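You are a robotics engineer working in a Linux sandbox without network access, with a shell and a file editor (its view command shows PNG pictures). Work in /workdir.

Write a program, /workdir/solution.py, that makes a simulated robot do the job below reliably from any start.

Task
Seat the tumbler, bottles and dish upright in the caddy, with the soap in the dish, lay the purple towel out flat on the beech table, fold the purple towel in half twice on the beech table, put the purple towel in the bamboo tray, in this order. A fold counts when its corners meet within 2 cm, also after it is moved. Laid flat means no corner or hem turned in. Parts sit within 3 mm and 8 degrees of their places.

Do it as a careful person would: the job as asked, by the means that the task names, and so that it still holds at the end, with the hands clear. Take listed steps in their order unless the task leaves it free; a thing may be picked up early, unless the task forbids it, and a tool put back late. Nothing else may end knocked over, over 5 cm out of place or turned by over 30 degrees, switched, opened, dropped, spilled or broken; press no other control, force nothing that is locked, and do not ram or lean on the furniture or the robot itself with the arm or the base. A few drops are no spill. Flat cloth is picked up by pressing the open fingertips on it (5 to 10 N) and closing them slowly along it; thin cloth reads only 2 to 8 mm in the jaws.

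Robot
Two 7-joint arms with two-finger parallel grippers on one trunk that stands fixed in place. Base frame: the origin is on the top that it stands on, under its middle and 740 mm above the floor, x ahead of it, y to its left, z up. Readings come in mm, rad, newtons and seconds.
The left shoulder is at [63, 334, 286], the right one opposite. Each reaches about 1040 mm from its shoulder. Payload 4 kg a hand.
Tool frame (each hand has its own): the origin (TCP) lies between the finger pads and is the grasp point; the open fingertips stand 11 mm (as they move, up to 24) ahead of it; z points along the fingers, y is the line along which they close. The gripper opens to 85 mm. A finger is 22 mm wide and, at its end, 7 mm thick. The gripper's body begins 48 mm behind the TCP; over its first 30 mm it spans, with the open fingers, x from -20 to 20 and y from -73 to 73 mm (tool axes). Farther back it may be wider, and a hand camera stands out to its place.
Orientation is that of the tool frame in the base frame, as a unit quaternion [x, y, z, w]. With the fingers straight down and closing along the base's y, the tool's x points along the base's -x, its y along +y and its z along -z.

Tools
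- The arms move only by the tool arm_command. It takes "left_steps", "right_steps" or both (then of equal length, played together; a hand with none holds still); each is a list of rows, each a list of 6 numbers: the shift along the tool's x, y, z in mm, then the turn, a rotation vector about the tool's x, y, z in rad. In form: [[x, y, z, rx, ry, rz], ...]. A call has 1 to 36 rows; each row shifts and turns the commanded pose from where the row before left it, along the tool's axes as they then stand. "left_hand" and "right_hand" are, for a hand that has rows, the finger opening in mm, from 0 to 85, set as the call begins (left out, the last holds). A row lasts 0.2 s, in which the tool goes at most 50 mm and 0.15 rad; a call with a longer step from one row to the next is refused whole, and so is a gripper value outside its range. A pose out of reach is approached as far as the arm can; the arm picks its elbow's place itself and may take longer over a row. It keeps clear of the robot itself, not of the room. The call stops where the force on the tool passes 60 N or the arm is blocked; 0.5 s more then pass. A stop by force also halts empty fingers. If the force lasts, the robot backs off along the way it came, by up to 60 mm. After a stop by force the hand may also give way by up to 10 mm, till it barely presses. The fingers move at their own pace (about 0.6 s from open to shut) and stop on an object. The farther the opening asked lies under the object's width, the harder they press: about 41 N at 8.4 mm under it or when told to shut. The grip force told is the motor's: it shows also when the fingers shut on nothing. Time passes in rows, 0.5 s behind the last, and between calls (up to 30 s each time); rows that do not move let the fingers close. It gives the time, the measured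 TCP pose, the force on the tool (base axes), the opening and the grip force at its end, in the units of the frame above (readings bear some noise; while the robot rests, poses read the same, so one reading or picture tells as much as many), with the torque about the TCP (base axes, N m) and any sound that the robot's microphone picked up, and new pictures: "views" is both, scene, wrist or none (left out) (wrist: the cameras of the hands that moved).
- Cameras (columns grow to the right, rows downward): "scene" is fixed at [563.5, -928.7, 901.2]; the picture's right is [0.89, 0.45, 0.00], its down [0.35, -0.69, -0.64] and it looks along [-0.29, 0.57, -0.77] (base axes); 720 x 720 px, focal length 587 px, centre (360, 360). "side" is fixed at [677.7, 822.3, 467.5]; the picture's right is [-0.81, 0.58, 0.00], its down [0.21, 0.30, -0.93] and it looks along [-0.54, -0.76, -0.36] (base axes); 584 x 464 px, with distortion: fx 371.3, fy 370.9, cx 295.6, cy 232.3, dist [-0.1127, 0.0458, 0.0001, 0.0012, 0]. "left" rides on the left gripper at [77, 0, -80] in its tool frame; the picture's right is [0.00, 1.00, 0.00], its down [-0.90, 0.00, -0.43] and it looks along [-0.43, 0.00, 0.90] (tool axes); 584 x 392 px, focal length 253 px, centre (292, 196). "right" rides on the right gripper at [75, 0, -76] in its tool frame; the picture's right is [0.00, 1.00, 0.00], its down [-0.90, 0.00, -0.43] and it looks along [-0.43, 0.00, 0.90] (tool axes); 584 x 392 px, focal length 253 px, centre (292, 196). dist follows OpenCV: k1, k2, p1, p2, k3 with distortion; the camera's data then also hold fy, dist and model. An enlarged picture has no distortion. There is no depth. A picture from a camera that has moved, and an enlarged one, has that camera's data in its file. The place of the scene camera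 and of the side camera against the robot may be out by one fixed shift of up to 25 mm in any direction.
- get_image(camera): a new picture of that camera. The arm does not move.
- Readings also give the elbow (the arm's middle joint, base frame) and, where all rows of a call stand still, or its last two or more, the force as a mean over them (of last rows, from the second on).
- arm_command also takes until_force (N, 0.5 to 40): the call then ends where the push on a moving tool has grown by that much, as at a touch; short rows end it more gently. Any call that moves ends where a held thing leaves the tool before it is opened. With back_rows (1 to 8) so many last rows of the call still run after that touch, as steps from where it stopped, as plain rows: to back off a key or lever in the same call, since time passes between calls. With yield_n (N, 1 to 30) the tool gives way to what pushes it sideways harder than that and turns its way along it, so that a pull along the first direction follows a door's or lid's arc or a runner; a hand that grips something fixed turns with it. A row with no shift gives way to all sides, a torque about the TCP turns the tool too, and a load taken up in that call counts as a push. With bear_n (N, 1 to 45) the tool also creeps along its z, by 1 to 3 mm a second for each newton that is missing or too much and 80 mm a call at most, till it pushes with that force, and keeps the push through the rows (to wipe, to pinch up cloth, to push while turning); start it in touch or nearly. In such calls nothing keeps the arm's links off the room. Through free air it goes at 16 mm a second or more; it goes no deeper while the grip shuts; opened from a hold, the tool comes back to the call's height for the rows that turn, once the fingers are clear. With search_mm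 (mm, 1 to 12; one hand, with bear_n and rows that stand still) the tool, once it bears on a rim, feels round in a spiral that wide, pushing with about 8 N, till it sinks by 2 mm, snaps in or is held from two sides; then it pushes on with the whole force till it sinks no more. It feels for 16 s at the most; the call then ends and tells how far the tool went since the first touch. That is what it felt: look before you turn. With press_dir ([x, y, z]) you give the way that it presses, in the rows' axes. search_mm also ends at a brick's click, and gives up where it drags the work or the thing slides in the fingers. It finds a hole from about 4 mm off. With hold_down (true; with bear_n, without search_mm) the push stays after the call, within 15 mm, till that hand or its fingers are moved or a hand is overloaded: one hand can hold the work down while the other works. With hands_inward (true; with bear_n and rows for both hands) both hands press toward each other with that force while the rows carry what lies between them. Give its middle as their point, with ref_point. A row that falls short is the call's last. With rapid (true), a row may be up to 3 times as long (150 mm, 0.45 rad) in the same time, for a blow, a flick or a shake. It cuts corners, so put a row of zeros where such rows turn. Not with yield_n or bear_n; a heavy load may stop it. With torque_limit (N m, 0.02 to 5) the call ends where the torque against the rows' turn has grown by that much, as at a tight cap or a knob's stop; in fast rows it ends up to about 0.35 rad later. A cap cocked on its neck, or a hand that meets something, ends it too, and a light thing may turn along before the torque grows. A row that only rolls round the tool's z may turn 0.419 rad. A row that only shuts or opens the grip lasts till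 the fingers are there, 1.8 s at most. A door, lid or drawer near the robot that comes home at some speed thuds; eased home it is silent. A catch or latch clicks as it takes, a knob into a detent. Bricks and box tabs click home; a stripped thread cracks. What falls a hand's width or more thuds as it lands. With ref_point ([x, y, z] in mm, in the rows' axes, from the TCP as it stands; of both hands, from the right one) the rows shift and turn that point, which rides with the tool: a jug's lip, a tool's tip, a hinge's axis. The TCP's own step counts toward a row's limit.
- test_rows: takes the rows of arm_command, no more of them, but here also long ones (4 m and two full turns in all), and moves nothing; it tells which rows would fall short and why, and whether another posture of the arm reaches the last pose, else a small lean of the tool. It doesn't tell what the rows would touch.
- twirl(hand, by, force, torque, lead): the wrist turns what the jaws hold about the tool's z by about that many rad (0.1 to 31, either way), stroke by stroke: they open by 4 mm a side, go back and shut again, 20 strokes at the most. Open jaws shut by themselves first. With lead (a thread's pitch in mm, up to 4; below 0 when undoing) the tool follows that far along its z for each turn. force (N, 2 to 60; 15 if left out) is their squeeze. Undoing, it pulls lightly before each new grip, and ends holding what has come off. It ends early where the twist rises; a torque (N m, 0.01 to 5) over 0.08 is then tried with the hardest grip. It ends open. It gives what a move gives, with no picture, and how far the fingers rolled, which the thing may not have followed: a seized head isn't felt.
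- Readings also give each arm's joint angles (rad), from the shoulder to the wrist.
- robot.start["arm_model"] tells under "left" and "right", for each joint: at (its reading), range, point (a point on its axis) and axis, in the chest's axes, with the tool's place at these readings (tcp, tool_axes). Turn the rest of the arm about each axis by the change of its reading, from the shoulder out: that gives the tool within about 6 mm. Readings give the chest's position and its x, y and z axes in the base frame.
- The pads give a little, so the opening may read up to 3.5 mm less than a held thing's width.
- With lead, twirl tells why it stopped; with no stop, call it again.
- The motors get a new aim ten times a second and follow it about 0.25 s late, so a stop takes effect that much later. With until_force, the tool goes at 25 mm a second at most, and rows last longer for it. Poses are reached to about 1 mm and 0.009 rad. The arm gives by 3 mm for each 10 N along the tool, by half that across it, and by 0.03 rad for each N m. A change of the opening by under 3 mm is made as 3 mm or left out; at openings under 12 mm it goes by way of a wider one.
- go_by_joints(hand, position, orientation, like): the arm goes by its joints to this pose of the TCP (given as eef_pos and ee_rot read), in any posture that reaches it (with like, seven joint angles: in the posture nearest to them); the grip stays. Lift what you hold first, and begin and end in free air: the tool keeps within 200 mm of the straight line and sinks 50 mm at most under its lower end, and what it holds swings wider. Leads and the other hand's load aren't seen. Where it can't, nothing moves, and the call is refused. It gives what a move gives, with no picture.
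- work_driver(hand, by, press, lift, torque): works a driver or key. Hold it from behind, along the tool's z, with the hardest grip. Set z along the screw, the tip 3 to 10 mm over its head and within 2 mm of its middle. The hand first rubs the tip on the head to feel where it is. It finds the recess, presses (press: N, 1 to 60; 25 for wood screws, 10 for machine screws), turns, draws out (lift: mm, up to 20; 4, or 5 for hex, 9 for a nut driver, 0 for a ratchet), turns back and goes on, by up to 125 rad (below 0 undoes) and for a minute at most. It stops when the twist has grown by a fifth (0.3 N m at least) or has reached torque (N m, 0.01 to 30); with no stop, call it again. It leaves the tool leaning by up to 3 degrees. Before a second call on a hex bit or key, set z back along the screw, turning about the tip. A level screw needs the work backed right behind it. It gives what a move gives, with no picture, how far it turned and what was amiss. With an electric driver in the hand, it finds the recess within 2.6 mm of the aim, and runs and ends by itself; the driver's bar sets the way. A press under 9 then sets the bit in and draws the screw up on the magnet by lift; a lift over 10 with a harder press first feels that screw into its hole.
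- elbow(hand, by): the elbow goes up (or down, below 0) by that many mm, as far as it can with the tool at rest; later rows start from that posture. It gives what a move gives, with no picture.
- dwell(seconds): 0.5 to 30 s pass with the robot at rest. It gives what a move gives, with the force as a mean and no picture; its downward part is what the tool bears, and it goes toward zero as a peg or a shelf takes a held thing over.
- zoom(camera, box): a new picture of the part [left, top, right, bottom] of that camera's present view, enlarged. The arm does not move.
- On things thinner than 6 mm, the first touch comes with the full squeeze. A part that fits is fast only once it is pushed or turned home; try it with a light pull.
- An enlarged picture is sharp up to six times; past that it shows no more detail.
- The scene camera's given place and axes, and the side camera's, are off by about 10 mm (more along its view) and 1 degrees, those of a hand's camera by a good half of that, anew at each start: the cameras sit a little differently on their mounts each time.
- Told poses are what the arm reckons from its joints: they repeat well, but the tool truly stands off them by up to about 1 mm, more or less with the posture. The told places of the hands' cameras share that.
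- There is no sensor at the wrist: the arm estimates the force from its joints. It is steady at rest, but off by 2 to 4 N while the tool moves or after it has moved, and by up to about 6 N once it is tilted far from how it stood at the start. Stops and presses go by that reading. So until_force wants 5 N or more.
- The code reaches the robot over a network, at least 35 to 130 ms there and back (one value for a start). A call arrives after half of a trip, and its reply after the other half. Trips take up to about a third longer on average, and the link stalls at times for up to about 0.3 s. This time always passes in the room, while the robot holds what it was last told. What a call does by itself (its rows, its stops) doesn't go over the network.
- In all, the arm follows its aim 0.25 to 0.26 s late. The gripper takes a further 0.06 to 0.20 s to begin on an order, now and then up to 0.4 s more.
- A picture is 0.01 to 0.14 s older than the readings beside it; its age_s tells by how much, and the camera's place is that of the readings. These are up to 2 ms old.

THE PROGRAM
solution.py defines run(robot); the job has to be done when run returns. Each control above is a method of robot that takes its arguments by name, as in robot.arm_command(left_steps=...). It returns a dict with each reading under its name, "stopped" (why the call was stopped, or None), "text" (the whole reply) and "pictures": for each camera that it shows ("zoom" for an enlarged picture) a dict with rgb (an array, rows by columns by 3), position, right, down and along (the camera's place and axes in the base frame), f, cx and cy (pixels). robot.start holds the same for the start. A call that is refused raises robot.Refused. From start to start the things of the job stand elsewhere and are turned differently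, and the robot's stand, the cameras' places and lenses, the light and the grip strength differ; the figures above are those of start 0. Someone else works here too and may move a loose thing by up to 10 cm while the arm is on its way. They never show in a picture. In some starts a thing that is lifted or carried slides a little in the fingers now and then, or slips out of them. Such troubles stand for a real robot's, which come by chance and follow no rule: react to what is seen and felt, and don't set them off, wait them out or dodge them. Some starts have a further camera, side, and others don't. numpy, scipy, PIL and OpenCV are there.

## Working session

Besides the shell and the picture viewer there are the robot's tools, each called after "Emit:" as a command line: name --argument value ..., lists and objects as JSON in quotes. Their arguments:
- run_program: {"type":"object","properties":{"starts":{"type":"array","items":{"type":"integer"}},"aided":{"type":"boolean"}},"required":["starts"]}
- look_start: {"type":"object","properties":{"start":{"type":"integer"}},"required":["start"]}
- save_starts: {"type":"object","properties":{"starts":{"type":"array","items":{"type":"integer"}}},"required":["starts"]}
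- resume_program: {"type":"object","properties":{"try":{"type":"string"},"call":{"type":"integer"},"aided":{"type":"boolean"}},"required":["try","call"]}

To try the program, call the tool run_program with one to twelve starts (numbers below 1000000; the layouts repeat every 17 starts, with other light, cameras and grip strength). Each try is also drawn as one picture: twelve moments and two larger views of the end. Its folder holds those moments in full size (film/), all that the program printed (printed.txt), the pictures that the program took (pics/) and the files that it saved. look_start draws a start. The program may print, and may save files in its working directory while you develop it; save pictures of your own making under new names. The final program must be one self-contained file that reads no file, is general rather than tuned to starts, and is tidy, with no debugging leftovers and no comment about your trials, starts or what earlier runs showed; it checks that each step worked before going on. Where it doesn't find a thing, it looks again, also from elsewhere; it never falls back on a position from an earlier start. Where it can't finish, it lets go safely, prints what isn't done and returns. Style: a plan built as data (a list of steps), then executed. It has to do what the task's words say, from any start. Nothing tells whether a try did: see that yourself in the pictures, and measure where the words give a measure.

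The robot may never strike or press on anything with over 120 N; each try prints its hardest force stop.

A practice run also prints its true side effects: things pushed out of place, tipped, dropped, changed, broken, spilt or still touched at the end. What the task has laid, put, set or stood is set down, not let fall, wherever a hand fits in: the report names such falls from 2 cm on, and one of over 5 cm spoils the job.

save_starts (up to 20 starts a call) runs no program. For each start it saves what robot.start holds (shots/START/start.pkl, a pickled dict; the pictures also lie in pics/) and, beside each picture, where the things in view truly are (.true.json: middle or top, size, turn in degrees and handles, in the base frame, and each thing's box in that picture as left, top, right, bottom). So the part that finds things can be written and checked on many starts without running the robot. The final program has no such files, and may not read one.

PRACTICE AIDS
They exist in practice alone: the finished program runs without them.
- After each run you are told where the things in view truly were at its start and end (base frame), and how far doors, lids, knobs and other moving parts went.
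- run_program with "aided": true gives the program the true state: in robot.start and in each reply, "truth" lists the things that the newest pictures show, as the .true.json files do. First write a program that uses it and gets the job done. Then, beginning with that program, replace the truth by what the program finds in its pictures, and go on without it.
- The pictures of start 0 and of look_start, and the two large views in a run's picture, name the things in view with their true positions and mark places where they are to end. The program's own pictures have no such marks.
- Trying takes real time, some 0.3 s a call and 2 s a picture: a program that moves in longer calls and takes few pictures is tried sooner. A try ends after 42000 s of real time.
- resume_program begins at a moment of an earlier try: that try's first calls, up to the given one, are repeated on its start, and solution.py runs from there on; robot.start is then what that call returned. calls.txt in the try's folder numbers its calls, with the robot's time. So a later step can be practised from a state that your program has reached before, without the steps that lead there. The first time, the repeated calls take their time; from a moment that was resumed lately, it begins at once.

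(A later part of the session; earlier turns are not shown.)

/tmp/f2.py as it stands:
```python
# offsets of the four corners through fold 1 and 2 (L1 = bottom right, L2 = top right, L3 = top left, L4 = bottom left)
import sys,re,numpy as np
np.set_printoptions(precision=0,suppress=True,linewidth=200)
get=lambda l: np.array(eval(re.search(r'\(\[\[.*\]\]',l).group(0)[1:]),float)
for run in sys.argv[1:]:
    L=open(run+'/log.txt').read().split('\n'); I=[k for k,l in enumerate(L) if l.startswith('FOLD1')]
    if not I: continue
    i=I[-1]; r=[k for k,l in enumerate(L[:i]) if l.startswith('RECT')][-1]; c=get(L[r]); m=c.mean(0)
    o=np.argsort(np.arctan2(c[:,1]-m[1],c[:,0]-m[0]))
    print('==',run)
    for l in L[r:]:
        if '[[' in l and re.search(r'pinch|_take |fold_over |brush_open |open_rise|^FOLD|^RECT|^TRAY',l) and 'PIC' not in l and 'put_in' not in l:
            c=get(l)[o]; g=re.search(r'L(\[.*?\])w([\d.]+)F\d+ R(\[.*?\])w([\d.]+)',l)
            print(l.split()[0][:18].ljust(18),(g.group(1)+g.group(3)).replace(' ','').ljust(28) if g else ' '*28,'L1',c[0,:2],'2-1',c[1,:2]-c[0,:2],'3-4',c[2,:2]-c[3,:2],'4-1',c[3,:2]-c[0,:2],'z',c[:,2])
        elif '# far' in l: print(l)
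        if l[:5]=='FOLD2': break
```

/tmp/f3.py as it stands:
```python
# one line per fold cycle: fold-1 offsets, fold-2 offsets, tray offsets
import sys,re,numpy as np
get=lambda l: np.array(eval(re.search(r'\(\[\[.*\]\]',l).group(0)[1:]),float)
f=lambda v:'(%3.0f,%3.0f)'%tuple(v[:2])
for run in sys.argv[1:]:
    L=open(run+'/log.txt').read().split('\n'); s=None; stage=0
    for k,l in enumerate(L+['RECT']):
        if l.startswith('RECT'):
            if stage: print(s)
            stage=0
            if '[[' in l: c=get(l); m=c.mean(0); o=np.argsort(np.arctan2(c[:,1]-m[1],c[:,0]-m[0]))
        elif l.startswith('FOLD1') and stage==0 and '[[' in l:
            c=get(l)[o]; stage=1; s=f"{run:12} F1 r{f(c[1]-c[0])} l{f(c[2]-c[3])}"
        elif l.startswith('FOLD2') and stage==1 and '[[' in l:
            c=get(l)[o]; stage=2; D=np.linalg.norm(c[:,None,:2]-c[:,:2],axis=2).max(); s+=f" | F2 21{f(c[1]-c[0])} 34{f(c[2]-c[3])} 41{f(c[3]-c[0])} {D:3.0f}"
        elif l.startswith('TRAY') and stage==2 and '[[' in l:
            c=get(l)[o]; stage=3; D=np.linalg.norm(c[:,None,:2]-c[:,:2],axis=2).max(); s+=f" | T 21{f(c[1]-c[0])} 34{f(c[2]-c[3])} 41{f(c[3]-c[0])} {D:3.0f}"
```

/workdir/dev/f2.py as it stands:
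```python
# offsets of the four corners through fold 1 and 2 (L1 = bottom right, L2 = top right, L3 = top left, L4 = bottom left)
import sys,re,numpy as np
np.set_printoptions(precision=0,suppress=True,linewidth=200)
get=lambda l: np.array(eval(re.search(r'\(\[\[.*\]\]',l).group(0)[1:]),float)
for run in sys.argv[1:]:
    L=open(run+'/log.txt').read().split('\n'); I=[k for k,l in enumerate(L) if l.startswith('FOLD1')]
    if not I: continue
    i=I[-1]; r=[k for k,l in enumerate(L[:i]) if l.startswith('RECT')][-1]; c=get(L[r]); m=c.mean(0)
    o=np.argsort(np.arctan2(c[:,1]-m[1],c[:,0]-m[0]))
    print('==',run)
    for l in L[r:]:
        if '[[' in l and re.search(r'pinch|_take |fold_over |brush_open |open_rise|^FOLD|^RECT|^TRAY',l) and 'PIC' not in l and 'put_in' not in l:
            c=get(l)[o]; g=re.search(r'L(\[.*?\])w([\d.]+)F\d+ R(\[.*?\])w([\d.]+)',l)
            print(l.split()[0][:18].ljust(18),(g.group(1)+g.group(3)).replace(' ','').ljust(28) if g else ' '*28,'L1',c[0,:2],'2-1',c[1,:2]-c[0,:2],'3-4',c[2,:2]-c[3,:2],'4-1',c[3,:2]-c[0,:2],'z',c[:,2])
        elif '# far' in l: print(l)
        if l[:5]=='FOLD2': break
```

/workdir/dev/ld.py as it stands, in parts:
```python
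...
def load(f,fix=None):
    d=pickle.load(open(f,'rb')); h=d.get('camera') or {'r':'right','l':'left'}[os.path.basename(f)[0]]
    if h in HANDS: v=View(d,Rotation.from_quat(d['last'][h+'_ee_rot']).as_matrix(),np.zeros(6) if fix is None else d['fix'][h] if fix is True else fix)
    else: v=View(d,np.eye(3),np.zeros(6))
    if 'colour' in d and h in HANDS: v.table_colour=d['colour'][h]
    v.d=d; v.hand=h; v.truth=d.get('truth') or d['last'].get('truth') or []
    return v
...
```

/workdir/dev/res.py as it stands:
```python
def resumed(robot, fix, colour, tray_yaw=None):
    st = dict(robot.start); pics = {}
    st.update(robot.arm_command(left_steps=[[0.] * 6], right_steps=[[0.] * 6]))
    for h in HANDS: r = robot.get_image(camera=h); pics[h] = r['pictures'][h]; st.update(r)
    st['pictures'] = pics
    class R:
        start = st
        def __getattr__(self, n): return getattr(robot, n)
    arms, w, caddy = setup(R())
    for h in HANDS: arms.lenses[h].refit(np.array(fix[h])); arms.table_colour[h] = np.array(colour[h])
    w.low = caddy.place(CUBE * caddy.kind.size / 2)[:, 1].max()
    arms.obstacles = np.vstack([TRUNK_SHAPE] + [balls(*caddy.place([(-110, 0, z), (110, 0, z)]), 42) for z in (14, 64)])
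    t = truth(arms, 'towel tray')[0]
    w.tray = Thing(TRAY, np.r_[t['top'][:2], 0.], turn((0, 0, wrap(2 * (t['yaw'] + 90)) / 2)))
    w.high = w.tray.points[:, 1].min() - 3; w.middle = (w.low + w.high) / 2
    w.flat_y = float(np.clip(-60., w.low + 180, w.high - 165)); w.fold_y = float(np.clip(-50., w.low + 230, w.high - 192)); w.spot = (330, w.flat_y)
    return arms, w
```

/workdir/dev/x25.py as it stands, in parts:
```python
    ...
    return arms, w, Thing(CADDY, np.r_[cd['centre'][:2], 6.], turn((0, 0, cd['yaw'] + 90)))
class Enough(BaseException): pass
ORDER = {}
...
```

```bash
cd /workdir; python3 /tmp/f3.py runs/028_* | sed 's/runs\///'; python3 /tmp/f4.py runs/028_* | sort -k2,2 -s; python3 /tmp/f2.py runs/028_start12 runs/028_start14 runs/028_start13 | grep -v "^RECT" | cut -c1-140
```

```text
028_start12 F1 r(  1, -3) l( -1, -9) | F2 21(  2, -5) 34(  3, -9) 41( -8,-17)  26 | T 21( -5,-13) 34( 13,-10) 41(-19,-25)  36
028_start13 F1 r( -8, -2) l( -3, -4) | F2 21(-10, -2) 34( -2,-26) 41(-14, 20)  26 | T 21( -8, -5) 34(  2,-25) 41(-12, 19)  25
028_start14 F1 r(  3,-11) l( -4,-16) | F2 21(  3, -8) 34(  2,-16) 41(  6,-29)  46
028_start15 F1 r(  6, -8) l( -5,-14) | F2 21(  6, -8) 34(  1,-10) 41( -4, -9)  19 | T 21(  3, -4) 34(  2,-16) 41( -6,  1)  16
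028_start16 F1 r( -2, -3) l( -3, -4) | F2 21( -2, -4) 34( -1,-29) 41( -2, 16)  29 | T 21( -4,  2) 34(  3,-32) 41( -7, 27)  32
028_start5 F1 r( -5, -5) l(-10, -5) | F2 21( -4, -6) 34(-12,-23) 41(  6,  3)  26 | T 21(-10,  7) 34( -4,-20) 41( -6, 12)  20
028_5   L n 3 z 23.0 F 4 corner-tcp ( 24, 17) shut (  4, 17,-24) w 11.2  6.5 F12 laid (  2, 13,-15) open ( -8, 12,-11) end (-67, 12 res (-10, -5)
028_5   R n 3 z 22.0 F 1 corner-tcp ( 26,-16) shut (  5,-15,-23) w 11.2 10.9 F10 laid (  7,-15,-23) open ( -4,-10,-13) end (-66,-14 res ( -5, -5)
028_12  L n 3 z 22.0 F 2 corner-tcp ( 19, 16) shut (  2,  9, -3) w  6.5  6.1 F10 laid (  2,  8, -4) open (-57, 14,-39) end (-57, 13 res ( -1, -9)
028_13  L n 3 z 20.0 F 4 corner-tcp ( 23, 18) shut (  3, 11, -8) w  9.6  9.3 F 9 laid (  3, 11, -8) open (-25,  9, -6) end (-63, 17 res ( -3, -4)
028_14  L n 3 z 22.0 F 4 corner-tcp ( 21, 18) shut (  1,  9, -6) w  5.7  5.7 F10 laid (  1,  9, -5) open ( 19,  3,-18) end (-67,  3 res ( -4,-16)
028_15  L n 3 z 21.0 F 3 corner-tcp ( 24, 14) shut (  2,  7, -5) w  6.5  6.5 F 9 laid (  2,  7, -6) open (-23,  0, -2) end (-59,  5 res ( -5,-14)
028_16  L n 3 z 21.0 F 4 corner-tcp ( 26, 14) shut (  2, 14, -6) w  6.5  5.9 F 9 laid (  2, 14, -7) open (-61, 11,-34) end (-61, 10 res ( -3, -4)
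028_12  R n 3 z 20.0 F 3 corner-tcp ( 23,-15) shut (  2,-10, -6) w  5.5  5.5 F10 laid (  2,-10, -6) open (-64, -9,-36) end (-64, -9 res (  1, -3)
028_13  R n 3 z 21.0 F 6 corner-tcp ( 22,-14) shut (  4,-15,-19) w  9.9  6.4 F11 laid (  2,-14,-19) open (-11, -3,-11) end (-74, -5 res ( -8, -2)
028_14  R n 3 z 21.0 F 2 corner-tcp ( 23,-16) shut (  3,-14,-23) w  9.9  6.5 F10 laid (  2,-14,-23) open ( -7,-13, -9) end (-60,-15 res (  3,-11)
028_15  R n 3 z 21.0 F 2 corner-tcp ( 20,-16) shut (  0,-15,-24) w  6.1  6.1 F10 laid (  1,-15,-24) open ( -5,-13,-12) end (-57,-14 res (  6, -8)
028_16  R n 3 z 21.0 F 5 corner-tcp ( 21,-17) shut (  1,-16,-25) w  5.1  5.1 F 8 laid (  1,-16,-24) open (-64,-14,-31) end (-64,-14 res ( -2, -3)
== runs/028_start12
084_take_pinch     [540,66,26][536,-199,26]     L1 [  64. -207.] 2-1 [495.  -7.] 3-4 [493.  -7.] 4-1 [  3. 295.] z [ 3.  3. 11.  8.]
085_take_pinch     [540,65,22][536,-199,20]     L1 [  64. -207.] 2-1 [495.  -7.] 3-4 [492.  -7.] 4-1 [  3. 295.] z [ 3.  3. 11.  8.]
086_take_pinch     [540,64,27][537,-198,28]     L1 [  92. -209.] 2-1 [447.   1.] 3-4 [447. -15.] 4-1 [  3. 297.] z [ 3. 22. 24.  7.]
087_fold_over_take [548,74,203][546,-187,202]   L1 [ 287. -204.] 2-1 [261.   6.] 3-4 [260.  -9.] 4-1 [  2. 296.] z [  3. 197. 200.   7.]
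   # far [ 283.1 -204.4] [284.5  91.5] shifts [ -5.6 -15.6   0. ] [-12.9  -3.3   0. ]
090_fold_lengthwis [344,70,48][352,-198,47]     L1 [ 287. -204.] 2-1 [67. -4.] 3-4 [ 57. -14.] 4-1 [  2. 296.] z [ 3. 41. 44.  7.]
091_fold_over_brus [343,68,48][352,-197,47]     L1 [ 287. -204.] 2-1 [57.  0.] 3-4 [ 28. -15.] 4-1 [  2. 296.] z [ 3. 38. 42.  8.]
092_fold_over_brus [377,72,81][384,-200,81]     L1 [ 287. -204.] 2-1 [ 1. -3.] 3-4 [-1. -8.] 4-1 [  1. 296.] z [ 3. 11.  9.  3.]
094_fold_over_brus [377,72,81][384,-200,81]     L1 [ 287. -204.] 2-1 [ 1. -3.] 3-4 [-1. -8.] 4-1 [  1. 296.] z [ 3. 11.  9.  3.]
095_fold_over_brus [259,70,42][268,-195,42]     L1 [ 287. -204.] 2-1 [ 1. -3.] 3-4 [-1. -9.] 4-1 [  1. 296.] z [ 3. 11.  9.  3.]
097_brush_open_ris [258,130,260][268,-254,261]  L1 [ 287. -204.] 2-1 [ 1. -3.] 3-4 [-1. -9.] 4-1 [  1. 296.] z [ 3. 11.  9.  3.]
FOLD1                                           L1 [ 287. -204.] 2-1 [ 1. -3.] 3-4 [-1. -9.] 4-1 [  1. 296.] z [ 3. 11.  9.  3.]
105_take_pinch     [301,66,31][505,61,31]       L1 [ 287. -204.] 2-1 [ 1. -3.] 3-4 [-1. -9.] 4-1 [  1. 296.] z [ 3. 11.  9.  3.]
106_take_pinch     [301,65,25][505,60,22]       L1 [ 287. -204.] 2-1 [ 1. -3.] 3-4 [-1. -9.] 4-1 [  1. 296.] z [ 3. 11.  9.  3.]
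107_take_pinch     [303,27,30][507,22,28]       L1 [ 286. -198.] 2-1 [ 2. -4.] 3-4 [4. 0.] 4-1 [  2. 228.] z [ 3. 11. 12.  2.]
108_fold_over_take [297,-58,115][496,-53,111]   L1 [ 287. -198.] 2-1 [ 2. -5.] 3-4 [ 4. -1.] 4-1 [ -5. 146.] z [ 3. 11. 99. 87.]
   # far [ 531.3 -200.5] [ 286.9 -208.5] shifts [-0.6 11.1  0. ] [-4.1  8.8  0. ]
111_fold_across_fo [295,-135,57][497,-128,57]   L1 [ 287. -198.] 2-1 [ 2. -5.] 3-4 [ 4. -1.] 4-1 [-7. 69.] z [ 3. 11. 40. 29.]
112_fold_over_brus [295,-135,57][497,-128,57]   L1 [ 287. -198.] 2-1 [ 2. -5.] 3-4 [ 2. -8.] 4-1 [-7. 75.] z [ 3. 11. 48. 26.]
113_fold_over_brus [296,-101,94][497,-95,97]    L1 [ 287. -198.] 2-1 [ 2. -5.] 3-4 [ 3. -8.] 4-1 [-7. 75.] z [ 3. 11. 48. 27.]
115_fold_over_brus [296,-101,93][497,-95,97]    L1 [ 287. -198.] 2-1 [ 2. -5.] 3-4 [ 3. -8.] 4-1 [-7. 75.] z [ 3. 11. 48. 27.]
116_fold_over_brus [294,-219,53][497,-213,58]   L1 [ 287. -198.] 2-1 [ 2. -5.] 3-4 [ 3. -9.] 4-1 [ -8. -17.] z [ 3.  8. 14. 22.]
118_brush_open_ris [295,-160,259][498,-273,259] L1 [ 287. -198.] 2-1 [ 2. -5.] 3-4 [ 3. -9.] 4-1 [ -8. -17.] z [ 3.  8. 14. 22.]
FOLD2                                           L1 [ 287. -198.] 2-1 [ 2. -5.] 3-4 [ 3. -9.] 4-1 [ -8. -17.] z [ 3.  8. 14. 22.]
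== runs/028_start14
092_take_pinch     [541,68,27][536,-192,27]     L1 [  65. -208.] 2-1 [494.   0.] 3-4 [495.   0.] 4-1 [  2. 295.] z [4. 3. 8. 5.]
093_take_pinch     [541,69,22][536,-192,21]     L1 [  65. -208.] 2-1 [494.   0.] 3-4 [495.   0.] 4-1 [  2. 295.] z [4. 3. 8. 5.]
094_take_pinch     [540,67,27][536,-192,26]     L1 [  90. -207.] 2-1 [449.   1.] 3-4 [447. -14.] 4-1 [  4. 297.] z [ 4.  3. 21.  4.]
095_fold_over_take [549,77,204][546,-185,204]   L1 [ 288. -201.] 2-1 [260.   2.] 3-4 [260.  -9.] 4-1 [  2. 296.] z [  4. 181. 198.   4.]
   # far [ 280.9 -201.2] [289.2  94.7] shifts [ -6.8 -13.8   0. ] [-9.3 -1.6  0. ]
098_fold_lengthwis [349,73,46][350,-196,47]     L1 [ 287. -200.] 2-1 [ 65. -10.] 3-4 [ 60. -13.] 4-1 [  3. 295.] z [ 4. 24. 41.  4.]
099_fold_over_brus [348,72,47][350,-195,48]     L1 [ 287. -200.] 2-1 [55. -9.] 3-4 [ 78. -19.] 4-1 [  3. 295.] z [ 4. 38. 28.  4.]
100_fold_over_brus [382,75,80][382,-198,80]     L1 [ 287. -200.] 2-1 [56. -9.] 3-4 [ 78. -19.] 4-1 [  3. 295.] z [ 4. 38. 28.  4.]
102_fold_over_brus [382,75,81][382,-198,80]     L1 [ 287. -200.] 2-1 [56. -9.] 3-4 [ 78. -19.] 4-1 [  3. 295.] z [ 4. 38. 28.  4.]
103_fold_over_brus [263,73,42][266,-194,42]     L1 [ 287. -200.] 2-1 [  3. -11.] 3-4 [ -4. -16.] 4-1 [ -1. 292.] z [ 3. 15. 10.  3.]
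105_brush_open_ris [263,133,260][266,-253,261]  L1 [ 287. -200.] 2-1 [  3. -11.] 3-4 [ -4. -16.] 4-1 [ -1. 292.] z [ 3. 15. 10.  3.]
FOLD1                                           L1 [ 287. -200.] 2-1 [  3. -11.] 3-4 [ -4. -16.] 4-1 [ -1. 292.] z [ 3. 15. 10.  3.]
113_take_pinch     [298,66,32][498,68,30]       L1 [ 287. -200.] 2-1 [  3. -11.] 3-4 [ -4. -16.] 4-1 [ -1. 292.] z [ 3. 15. 10.  3.]
114_take_pinch     [298,66,25][497,67,22]       L1 [ 287. -200.] 2-1 [  3. -11.] 3-4 [ -4. -16.] 4-1 [ -1. 292.] z [ 3. 15. 10.  3.]
115_take_pinch     [300,28,29][501,27,28]       L1 [ 280. -186.] 2-1 [ 2. -9.] 3-4 [ -3. -32.] 4-1 [ 12. 247.] z [ 3. 14.  7.  3.]
116_fold_over_take [298,-62,118][494,-49,112]   L1 [ 282. -187.] 2-1 [ 3. -9.] 3-4 [ -2. -18.] 4-1 [  7. 146.] z [ 3. 14. 97. 58.]
   # far [ 527.1 -198. ] [ 282.7 -203.1] shifts [-1.1 11.7  0. ] [-4.6 18.3  0. ]
119_fold_across_fo [295,-129,57][496,-125,56]   L1 [ 282. -187.] 2-1 [ 2. -8.] 3-4 [ -5. -27.] 4-1 [ 7. 88.] z [ 3. 14. 36. 29.]
120_fold_over_brus [294,-129,57][496,-125,56]   L1 [ 282. -187.] 2-1 [ 3. -8.] 3-4 [ -7. -20.] 4-1 [10. 96.] z [ 3. 14. 33. 27.]
121_fold_over_brus [295,-96,93][497,-92,97]     L1 [ 282. -187.] 2-1 [ 2. -8.] 3-4 [ -7. -20.] 4-1 [10. 96.] z [ 3. 14. 33. 27.]
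123_fold_over_brus [295,-96,93][496,-92,97]     L1 [ 282. -187.] 2-1 [ 2. -8.] 3-4 [ -7. -20.] 4-1 [10. 96.] z [ 3. 14. 33. 27.]
124_fold_over_brus [294,-214,53][496,-210,57]   L1 [ 297. -217.] 2-1 [ 4. -8.] 3-4 [ -6. -63.] 4-1 [14. 18.] z [ 3.  7.  3. 42.]
126_brush_open_ris [295,-153,260][496,-269,260] L1 [ 297. -217.] 2-1 [ 3. -8.] 3-4 [  2. -16.] 4-1 [  6. -29.] z [ 3.  8.  3. 21.]
FOLD2                                           L1 [ 297. -217.] 2-1 [ 3. -8.] 3-4 [  2. -16.] 4-1 [  6. -29.] z [ 3.  8.  3. 21.]
== runs/028_start13
082_take_pinch     [538,60,26][540,-203,25]     L1 [  67. -207.] 2-1 [495. -10.] 3-4 [494. -10.] 4-1 [  1. 295.] z [ 3.  3. 11.  3.]
083_take_pinch     [538,61,20][540,-203,21]     L1 [  67. -207.] 2-1 [495. -10.] 3-4 [493.  -9.] 4-1 [  1. 295.] z [ 3.  3. 11.  3.]
084_take_pinch     [538,59,26][540,-202,28]     L1 [  90. -212.] 2-1 [454.  -5.] 3-4 [452. -16.] 4-1 [ -1. 298.] z [ 3.  9. 18.  3.]
085_fold_over_take [548,71,203][546,-190,202]   L1 [ 285. -202.] 2-1 [264.  -2.] 3-4 [266. -13.] 4-1 [  0. 297.] z [  3. 183. 195.   3.]
   # far [ 278.2 -199.9] [285.1  95.5] shifts [ -9.7 -12.3   0. ] [-13.3   0.7   0. ]
088_fold_lengthwis [345,74,49][347,-195,47]     L1 [ 283. -200.] 2-1 [66. -9.] 3-4 [ 63. -10.] 4-1 [  2. 295.] z [ 3. 28. 41.  3.]
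089_fold_over_brus [344,73,49][346,-194,48]     L1 [ 281. -199.] 2-1 [55.  1.] 3-4 [ 36. -11.] 4-1 [  4. 294.] z [ 3. 36. 43.  3.]
090_fold_over_brus [378,76,81][380,-198,80]     L1 [ 281. -199.] 2-1 [55.  1.] 3-4 [ 35. -12.] 4-1 [  4. 294.] z [ 3. 36. 43.  3.]
092_fold_over_brus [377,76,81][380,-198,80]     L1 [ 281. -199.] 2-1 [55.  1.] 3-4 [ 35. -12.] 4-1 [  4. 294.] z [ 3. 36. 43.  3.]
093_fold_over_brus [259,76,41][262,-192,42]     L1 [ 281. -198.] 2-1 [-8. -2.] 3-4 [-3. -4.] 4-1 [  4. 293.] z [3. 9. 9. 3.]
095_brush_open_ris [259,135,260][262,-251,261]  L1 [ 281. -198.] 2-1 [-8. -2.] 3-4 [-3. -4.] 4-1 [  4. 293.] z [3. 9. 9. 3.]
FOLD1                                           L1 [ 281. -198.] 2-1 [-8. -2.] 3-4 [-3. -4.] 4-1 [  4. 293.] z [3. 9. 9. 3.]
103_take_pinch     [295,71,30][501,64,33]       L1 [ 281. -198.] 2-1 [-8. -2.] 3-4 [-3. -4.] 4-1 [  4. 293.] z [3. 9. 9. 3.]
104_take_pinch     [295,70,23][501,63,23]       L1 [ 281. -198.] 2-1 [-8. -2.] 3-4 [-3. -4.] 4-1 [  4. 293.] z [3. 9. 9. 3.]
105_take_pinch     [296,17,29][501,14,28]       L1 [ 281. -206.] 2-1 [-8. -2.] 3-4 [-3.  1.] 4-1 [  4. 224.] z [ 3.  8. 18.  6.]
106_fold_over_take [289,-61,112][489,-69,112]   L1 [ 281. -208.] 2-1 [-8. -2.] 3-4 [-2.  0.] 4-1 [ -3. 150.] z [  3.   8. 103.  90.]
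   # far [ 517.3 -218.7] [ 267.4 -210.5] shifts [-1.8  8.1  0. ] [-8.4 10.   0. ]
109_fold_across_fo [280,-138,56][486,-144,55]   L1 [ 281. -208.] 2-1 [-8. -2.] 3-4 [-2.  0.] 4-1 [-12.  73.] z [ 3.  8. 47. 34.]
110_fold_over_brus [279,-137,57][487,-144,56]   L1 [ 281. -208.] 2-1 [-8. -2.] 3-4 [-2.  2.] 4-1 [-12.  82.] z [ 3.  9. 35. 27.]
111_fold_over_brus [281,-104,93][488,-110,98]   L1 [ 281. -208.] 2-1 [-8. -2.] 3-4 [-2.  2.] 4-1 [-12.  82.] z [ 3.  9. 35. 27.]
113_fold_over_brus [281,-104,93][488,-111,97]   L1 [ 281. -208.] 2-1 [-8. -2.] 3-4 [-2.  2.] 4-1 [-12.  82.] z [ 3.  9. 35. 27.]
114_fold_over_brus [276,-222,53][482,-229,56]   L1 [ 281. -208.] 2-1 [-10.  -2.] 3-4 [ -2. -26.] 4-1 [-14.  20.] z [ 3.  8. 21. 23.]
116_brush_open_ris [277,-162,260][484,-288,260] L1 [ 281. -208.] 2-1 [-10.  -2.] 3-4 [ -2. -26.] 4-1 [-14.  20.] z [ 3.  8. 21. 24.]
FOLD2                                           L1 [ 281. -208.] 2-1 [-10.  -2.] 3-4 [ -2. -26.] 4-1 [-14.  20.] z [ 3.  8. 21. 24.]
```

```bash
cd /workdir; python3 /tmp/f2.py runs/028_start16 runs/028_start15 runs/028_start5 | grep -A14 "^FOLD1" | cut -c1-140; for s in 12 13 14 15 16 5; do ls runs/028_start$s/*.png | grep -E "LOOK|corners_meet|look_at" | tr '\n' ' '; echo; done
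```

```text
FOLD1                                           L1 [ 288. -204.] 2-1 [-2. -3.] 3-4 [-3. -4.] 4-1 [ -4. 294.] z [ 3. 15. 12.  3.]
123_take_pinch     [298,66,30][499,66,28]       L1 [ 288. -204.] 2-1 [-2. -3.] 3-4 [-3. -4.] 4-1 [ -4. 294.] z [ 3. 15. 12.  3.]
124_take_pinch     [298,66,24][499,65,20]       L1 [ 288. -204.] 2-1 [-2. -3.] 3-4 [-3. -4.] 4-1 [ -4. 294.] z [ 3. 15. 12.  3.]
125_take_pinch     [300,24,30][502,27,29]       L1 [ 287. -203.] 2-1 [-2. -4.] 3-4 [-3.  2.] 4-1 [  2. 226.] z [ 3. 14. 21.  6.]
126_fold_over_take [297,-55,113][495,-52,113]   L1 [ 286. -202.] 2-1 [-1. -3.] 3-4 [-2.  0.] 4-1 [ -2. 149.] z [  3.  14. 105.  90.]
   # far [ 531.  -207.1] [ 285.9 -209.9] shifts [-0.5  3.1  0. ] [-3.8  6.5  0. ]
129_fold_across_fo [295,-135,56][497,-134,56]   L1 [ 286. -202.] 2-1 [-1. -3.] 3-4 [-2.  0.] 4-1 [-3. 68.] z [ 3. 14. 48. 33.]
130_fold_over_brus [295,-136,56][497,-134,56]   L1 [ 286. -202.] 2-1 [-1. -3.] 3-4 [0. 4.] 4-1 [-5. 80.] z [ 3. 14. 40. 29.]
131_fold_over_brus [294,-103,94][497,-100,97]   L1 [ 286. -202.] 2-1 [-1. -3.] 3-4 [0. 4.] 4-1 [-5. 80.] z [ 3. 14. 40. 29.]
133_fold_over_brus [294,-103,94][497,-101,97]   L1 [ 286. -202.] 2-1 [-1. -3.] 3-4 [0. 4.] 4-1 [-5. 80.] z [ 3. 14. 40. 29.]
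134_fold_over_brus [296,-220,52][498,-219,57]   L1 [ 286. -202.] 2-1 [-2. -4.] 3-4 [ -1. -29.] 4-1 [-2. 16.] z [ 3. 11. 18. 23.]
136_brush_open_ris [296,-160,260][498,-279,261] L1 [ 286. -202.] 2-1 [-2. -4.] 3-4 [ -1. -29.] 4-1 [-2. 16.] z [ 3. 11. 18. 23.]
FOLD2                                           L1 [ 286. -202.] 2-1 [-2. -4.] 3-4 [ -1. -29.] 4-1 [-2. 16.] z [ 3. 11. 18. 23.]
== runs/028_start15
RECT                                            L1 [  63. -207.] 2-1 [495.  -4.] 3-4 [495.  -4.] 4-1 [  2. 295.] z [3. 3. 9. 6.]
--
FOLD1                                           L1 [ 289. -207.] 2-1 [ 6. -8.] 3-4 [ -5. -14.] 4-1 [  0. 296.] z [ 3. 16.  8.  3.]
108_take_pinch     [301,61,30][504,62,29]       L1 [ 289. -207.] 2-1 [ 6. -8.] 3-4 [ -5. -14.] 4-1 [  0. 296.] z [ 3. 16.  8.  3.]
109_take_pinch     [301,60,24][503,61,20]       L1 [ 289. -207.] 2-1 [ 6. -8.] 3-4 [ -5. -14.] 4-1 [  0. 296.] z [ 3. 16.  8.  3.]
110_take_pinch     [304,8,29][507,10,28]        L1 [ 290. -217.] 2-1 [ 6. -8.] 3-4 [-5.  2.] 4-1 [  3. 225.] z [ 3. 16. 20.  5.]
111_fold_over_take [299,-76,116][497,-64,112]   L1 [ 296. -221.] 2-1 [ 7. -7.] 3-4 [-5.  0.] 4-1 [ -9. 146.] z [  3.  16. 108.  92.]
   # far [ 541.8 -207.9] [ 297.9 -234.5] shifts [ 3.4 14.9  0. ] [1.2 5.  0. ]
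114_fold_across_fo [302,-160,57][503,-139,57]   L1 [ 296. -221.] 2-1 [ 7. -7.] 3-4 [-5.  0.] 4-1 [-5. 62.] z [ 3. 16. 49. 33.]
115_fold_over_brus [302,-160,57][504,-138,57]   L1 [ 296. -221.] 2-1 [ 7. -7.] 3-4 [ 0. -7.] 4-1 [-10.  69.] z [ 3. 16. 42. 26.]
116_fold_over_brus [302,-127,93][503,-105,96]   L1 [ 296. -221.] 2-1 [ 7. -7.] 3-4 [ 1. -7.] 4-1 [-10.  69.] z [ 3. 16. 41. 26.]
118_fold_over_brus [302,-127,93][503,-105,97]   L1 [ 296. -221.] 2-1 [ 7. -7.] 3-4 [ 1. -7.] 4-1 [-10.  69.] z [ 3. 16. 41. 26.]
119_fold_over_brus [303,-245,53][505,-223,57]   L1 [ 296. -220.] 2-1 [ 6. -8.] 3-4 [  1. -10.] 4-1 [-4. -9.] z [ 3. 10. 19. 23.]
121_brush_open_ris [303,-184,260][506,-283,260] L1 [ 296. -220.] 2-1 [ 6. -8.] 3-4 [  1. -10.] 4-1 [-4. -9.] z [ 3. 10. 19. 23.]
FOLD2                                           L1 [ 296. -220.] 2-1 [ 6. -8.] 3-4 [  1. -10.] 4-1 [-4. -9.] z [ 3. 10. 19. 23.]
== runs/028_start5
RECT                                            L1 [  72. -207.] 2-1 [496.  12.] 3-4 [495.  15.] 4-1 [ -7. 293.] z [3. 5. 5. 3.]
--
FOLD1                                           L1 [ 286. -203.] 2-1 [-5. -5.] 3-4 [-10.  -5.] 4-1 [ -7. 293.] z [ 3. 11.  7.  3.]
125_take_pinch     [284,63,32][488,70,29]       L1 [ 286. -203.] 2-1 [-5. -5.] 3-4 [-10.  -5.] 4-1 [ -7. 293.] z [ 3. 11.  7.  3.]
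126_take_pinch     [283,63,25][488,70,21]       L1 [ 286. -203.] 2-1 [-5. -5.] 3-4 [-10.  -5.] 4-1 [ -7. 293.] z [ 3. 11.  7.  3.]
127_take_pinch     [287,34,28][491,42,28]       L1 [ 288. -201.] 2-1 [-5. -5.] 3-4 [-9. -1.] 4-1 [ -5. 236.] z [ 3. 10.  9.  3.]
128_fold_over_take [283,-48,116][485,-38,112]   L1 [ 288. -201.] 2-1 [-4. -6.] 3-4 [-9. -1.] 4-1 [ -9. 156.] z [ 3. 11. 98. 91.]
   # far [ 526.8 -193.5] [ 283.8 -213.1] shifts [-0.3 -0.1  0. ] [ 2.2 -3.6  0. ]
131_fold_across_fo [290,-140,57][490,-123,56]   L1 [ 288. -201.] 2-1 [-4. -6.] 3-4 [-9. -2.] 4-1 [-2. 65.] z [ 3. 11. 39. 32.]
132_fold_over_brus [290,-140,57][490,-123,57]   L1 [ 288. -201.] 2-1 [-4. -6.] 3-4 [ -9. -24.] 4-1 [-4. 68.] z [ 3. 12. 35. 29.]
133_fold_over_brus [289,-106,93][488,-90,96]    L1 [ 288. -201.] 2-1 [-4. -6.] 3-4 [ -9. -23.] 4-1 [-4. 68.] z [ 3. 12. 35. 30.]
135_fold_over_brus [289,-106,93][489,-90,97]    L1 [ 288. -201.] 2-1 [-4. -6.] 3-4 [ -9. -23.] 4-1 [-4. 68.] z [ 3. 12. 35. 30.]
136_fold_over_brus [291,-224,54][492,-207,57]   L1 [ 288. -201.] 2-1 [-4. -6.] 3-4 [-12. -23.] 4-1 [6. 3.] z [ 3.  9. 20. 31.]
138_brush_open_ris [292,-165,259][493,-268,260] L1 [ 288. -201.] 2-1 [-4. -6.] 3-4 [-12. -23.] 4-1 [6. 3.] z [ 3.  9. 20. 31.]
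FOLD2                                           L1 [ 288. -201.] 2-1 [-4. -6.] 3-4 [-12. -23.] 4-1 [6. 3.] z [ 3.  9. 20. 31.]
runs/028_start12/093_LOOK_side.png runs/028_start12/096_LOOK_side.png runs/028_start12/101_corners_meet_look_at_corner.png runs/028_start12/103_corners_meet_look_at_corner.png runs/028_start12/114_LOOK_side.png runs/028_start12/117_LOOK_side.png runs/028_start12/122_corners_meet_look_at_corner.png runs/028_start12/145_corners_meet_look_at_corner.png 
runs/028_start13/091_LOOK_side.png runs/028_start13/094_LOOK_side.png runs/028_start13/099_corners_meet_look_at_corner.png runs/028_start13/101_corners_meet_look_at_corner.png runs/028_start13/112_LOOK_side.png runs/028_start13/115_LOOK_side.png runs/028_start13/120_corners_meet_look_at_corner.png runs/028_start13/142_corners_meet_look_at_corner.png 
runs/028_start14/101_LOOK_side.png runs/028_start14/104_LOOK_side.png runs/028_start14/109_corners_meet_look_at_corner.png runs/028_start14/111_corners_meet_look_at_corner.png runs/028_start14/122_LOOK_side.png runs/028_start14/125_LOOK_side.png 
runs/028_start15/096_LOOK_side.png runs/028_start15/099_LOOK_side.png runs/028_start15/104_corners_meet_look_at_corner.png runs/028_start15/106_corners_meet_look_at_corner.png runs/028_start15/117_LOOK_side.png runs/028_start15/120_LOOK_side.png runs/028_start15/125_corners_meet_look_at_corner.png runs/028_start15/147_corners_meet_look_at_corner.png 
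runs/028_start16/111_LOOK_side.png runs/028_start16/114_LOOK_side.png runs/028_start16/119_corners_meet_look_at_corner.png runs/028_start16/121_corners_meet_look_at_corner.png runs/028_start16/132_LOOK_side.png runs/028_start16/135_LOOK_side.png runs/028_start16/140_corners_meet_look_at_corner.png runs/028_start16/163_corners_meet_look_at_corner.png 
runs/028_start5/113_LOOK_side.png runs/028_start5/116_LOOK_side.png runs/028_start5/121_corners_meet_look_at_corner.png runs/028_start5/123_corners_meet_look_at_corner.png runs/028_start5/134_LOOK_side.png runs/028_start5/137_LOOK_side.png runs/028_start5/162_corners_meet_look_at_corner.png 
```

```bash
cd /workdir; cat dev/crop.py; R=runs/028_start; python3 dev/crop.py /tmp/a.png 4 380 ${R}12/114_LOOK_side.png ${R}12/117_LOOK_side.png ${R}13/112_LOOK_side.png ${R}13/115_LOOK_side.png ${R}15/117_LOOK_side.png ${R}15/120_LOOK_side.png ${R}16/132_LOOK_side.png ${R}16/135_LOOK_side.png ${R}5/134_LOOK_side.png ${R}5/137_LOOK_side.png ${R}14/122_LOOK_side.png ${R}14/125_LOOK_side.png
```

```text
import sys, cv2, numpy as np
# crop.py out cols size files... : crops round the purple part, contrast stretched
out, cols, S = sys.argv[1], int(sys.argv[2]), int(sys.argv[3])
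ims=[]
for f in sys.argv[4:]:
    im=cv2.imread(f); l=np.log(cv2.GaussianBlur(im,(0,0),0.8).astype(np.float32)+8)
    m=((l[...,0]+l[...,2]-2*l[...,1]>0.35)&(l[...,0]>l[...,2])).astype(np.uint8)
    m=cv2.morphologyEx(m,cv2.MORPH_OPEN,np.ones((5,5),np.uint8))
    ys,xs=np.nonzero(m)
    if len(ys)<10: ys,xs=np.array([0,im.shape[0]-1]),np.array([0,im.shape[1]-1])
    cx,cy=(xs.min()+xs.max())/2,(ys.min()+ys.max())/2; r=max(np.ptp(xs),np.ptp(ys))/2*1.12+8
    k=S/(2*r); M=np.array([[k,0,S/2-k*cx],[0,k,S/2-k*cy]])
    c=cv2.warpAffine(im,M,(S,S),flags=cv2.INTER_CUBIC)
    g=np.percentile(im[m>0].max(1),99.5) if m.any() else 255
    c=np.clip(c*(235./g),0,255).astype(np.uint8)
    cv2.putText(c,'/'.join(f.split('/')[-2:])[:-4],(3,14),0,0.5,(0,255,255),1); ims.append(c)
rows=(len(ims)+cols-1)//cols
W=np.zeros((rows*S,cols*S,3),np.uint8)
for k,i in enumerate(ims): W[k//cols*S:k//cols*S+S,k%cols*S:k%cols*S+S]=i
cv2.imwrite(out,W)
```

View /tmp/a.png

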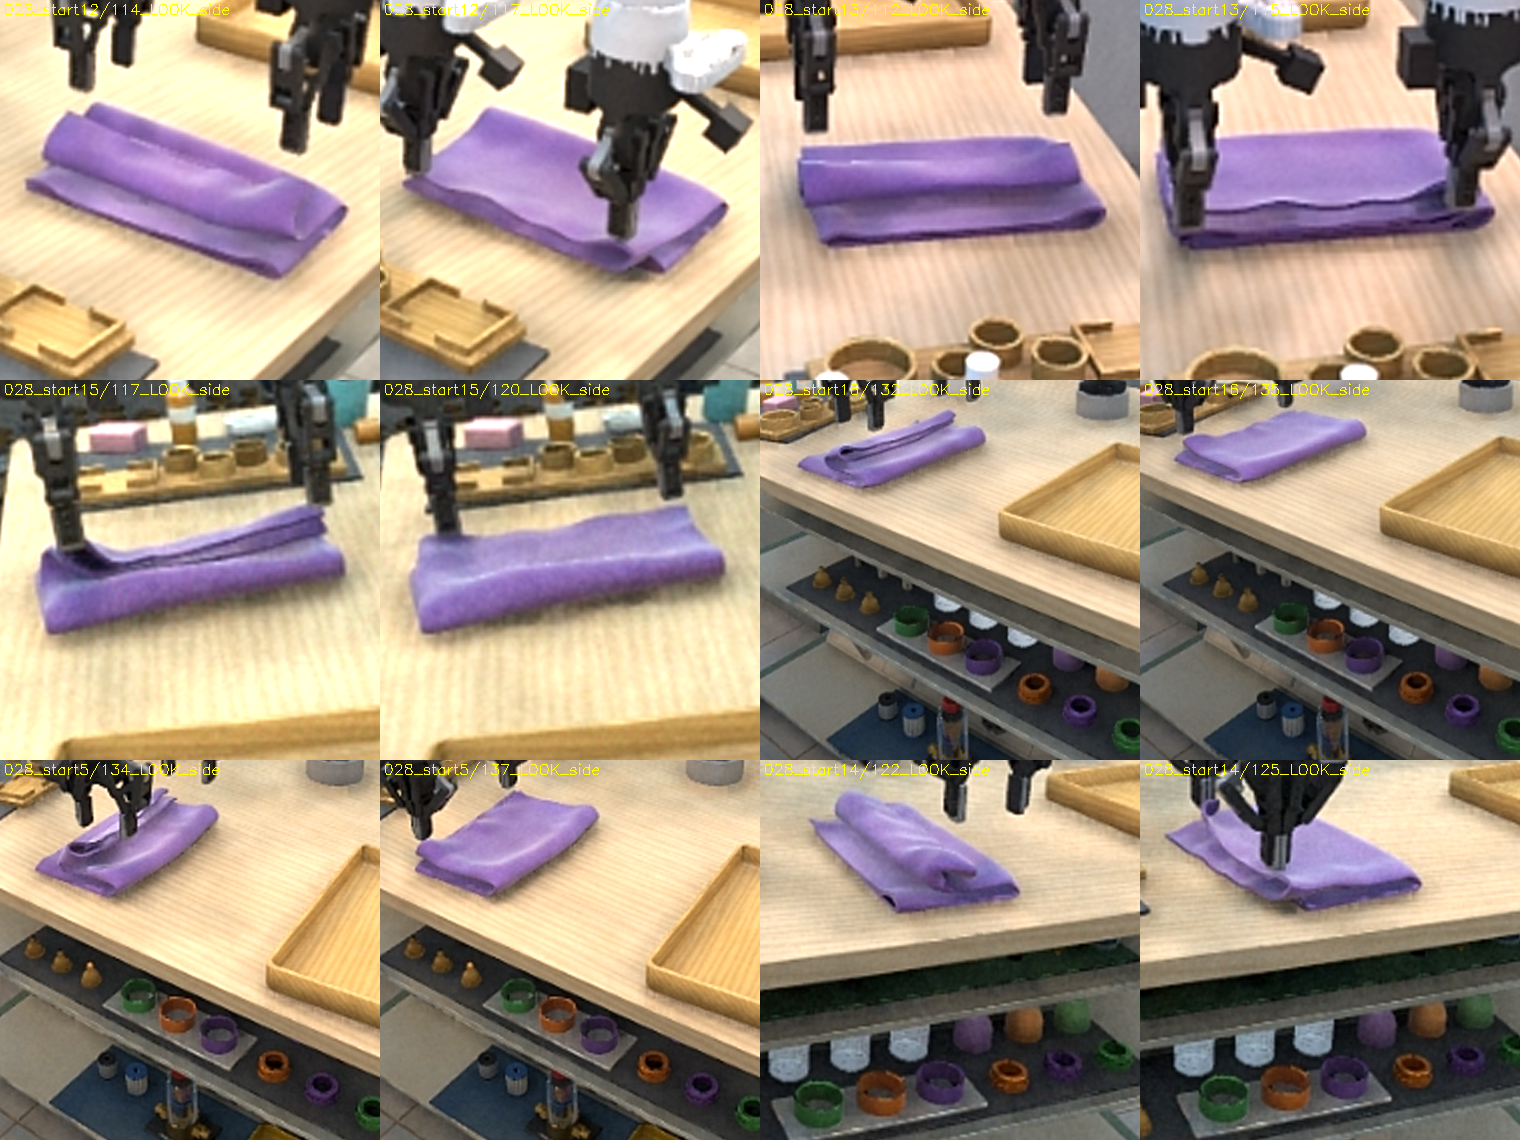

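```bash
cd /workdir
sed -n 118,124p runs/023_start24/calls.txt; python3 - <<'E'
import pickle,numpy as np
p=pickle.load(open('/workdir/runs/023_start24/121_is_quartered_corners_meet.pkl','rb'))
print({h:np.round(v,3).tolist() for h,v in p['fix'].items()},{h:np.round(v,3).tolist() for h,v in p['colour'].items()})
s=open('/workdir/dev/x25.py').read()
head=s[:s.index("class Enough")]
open('/workdir/dev/head27.py','w').write(head+open('/workdir/dev/res.py').read()+f"FIX={ {h:np.round(v,3).tolist() for h,v in p['fix'].items()} }\nCOL={ {h:np.round(v,3).tolist() for h,v in p['colour'].items()} }\nORDER = {{}}\n")
E
python3 dev/crop.py /tmp/a.png 3 480 runs/023_start24/116_LOOK_side.png runs/023_start24/121_is*.png runs/023_start24/149*.png
```

```text
118 269.1 s arm_command
119 269.2 s get_image
120 271.3 s arm_command
121 271.4 s zoom
122 274.5 s arm_command
123 277.7 s arm_command
124 277.8 s get_image
{'left': [2.231, -0.399, 1.458, 0.653, 0.479, 0.03], 'right': [3.638, -1.273, 5.652, 0.226, 0.042, -0.17]} {'left': [5.340000152587891, 5.201000213623047, 5.0320000648498535], 'right': [5.311999797821045, 5.171000003814697, 5.002999782562256]}
```

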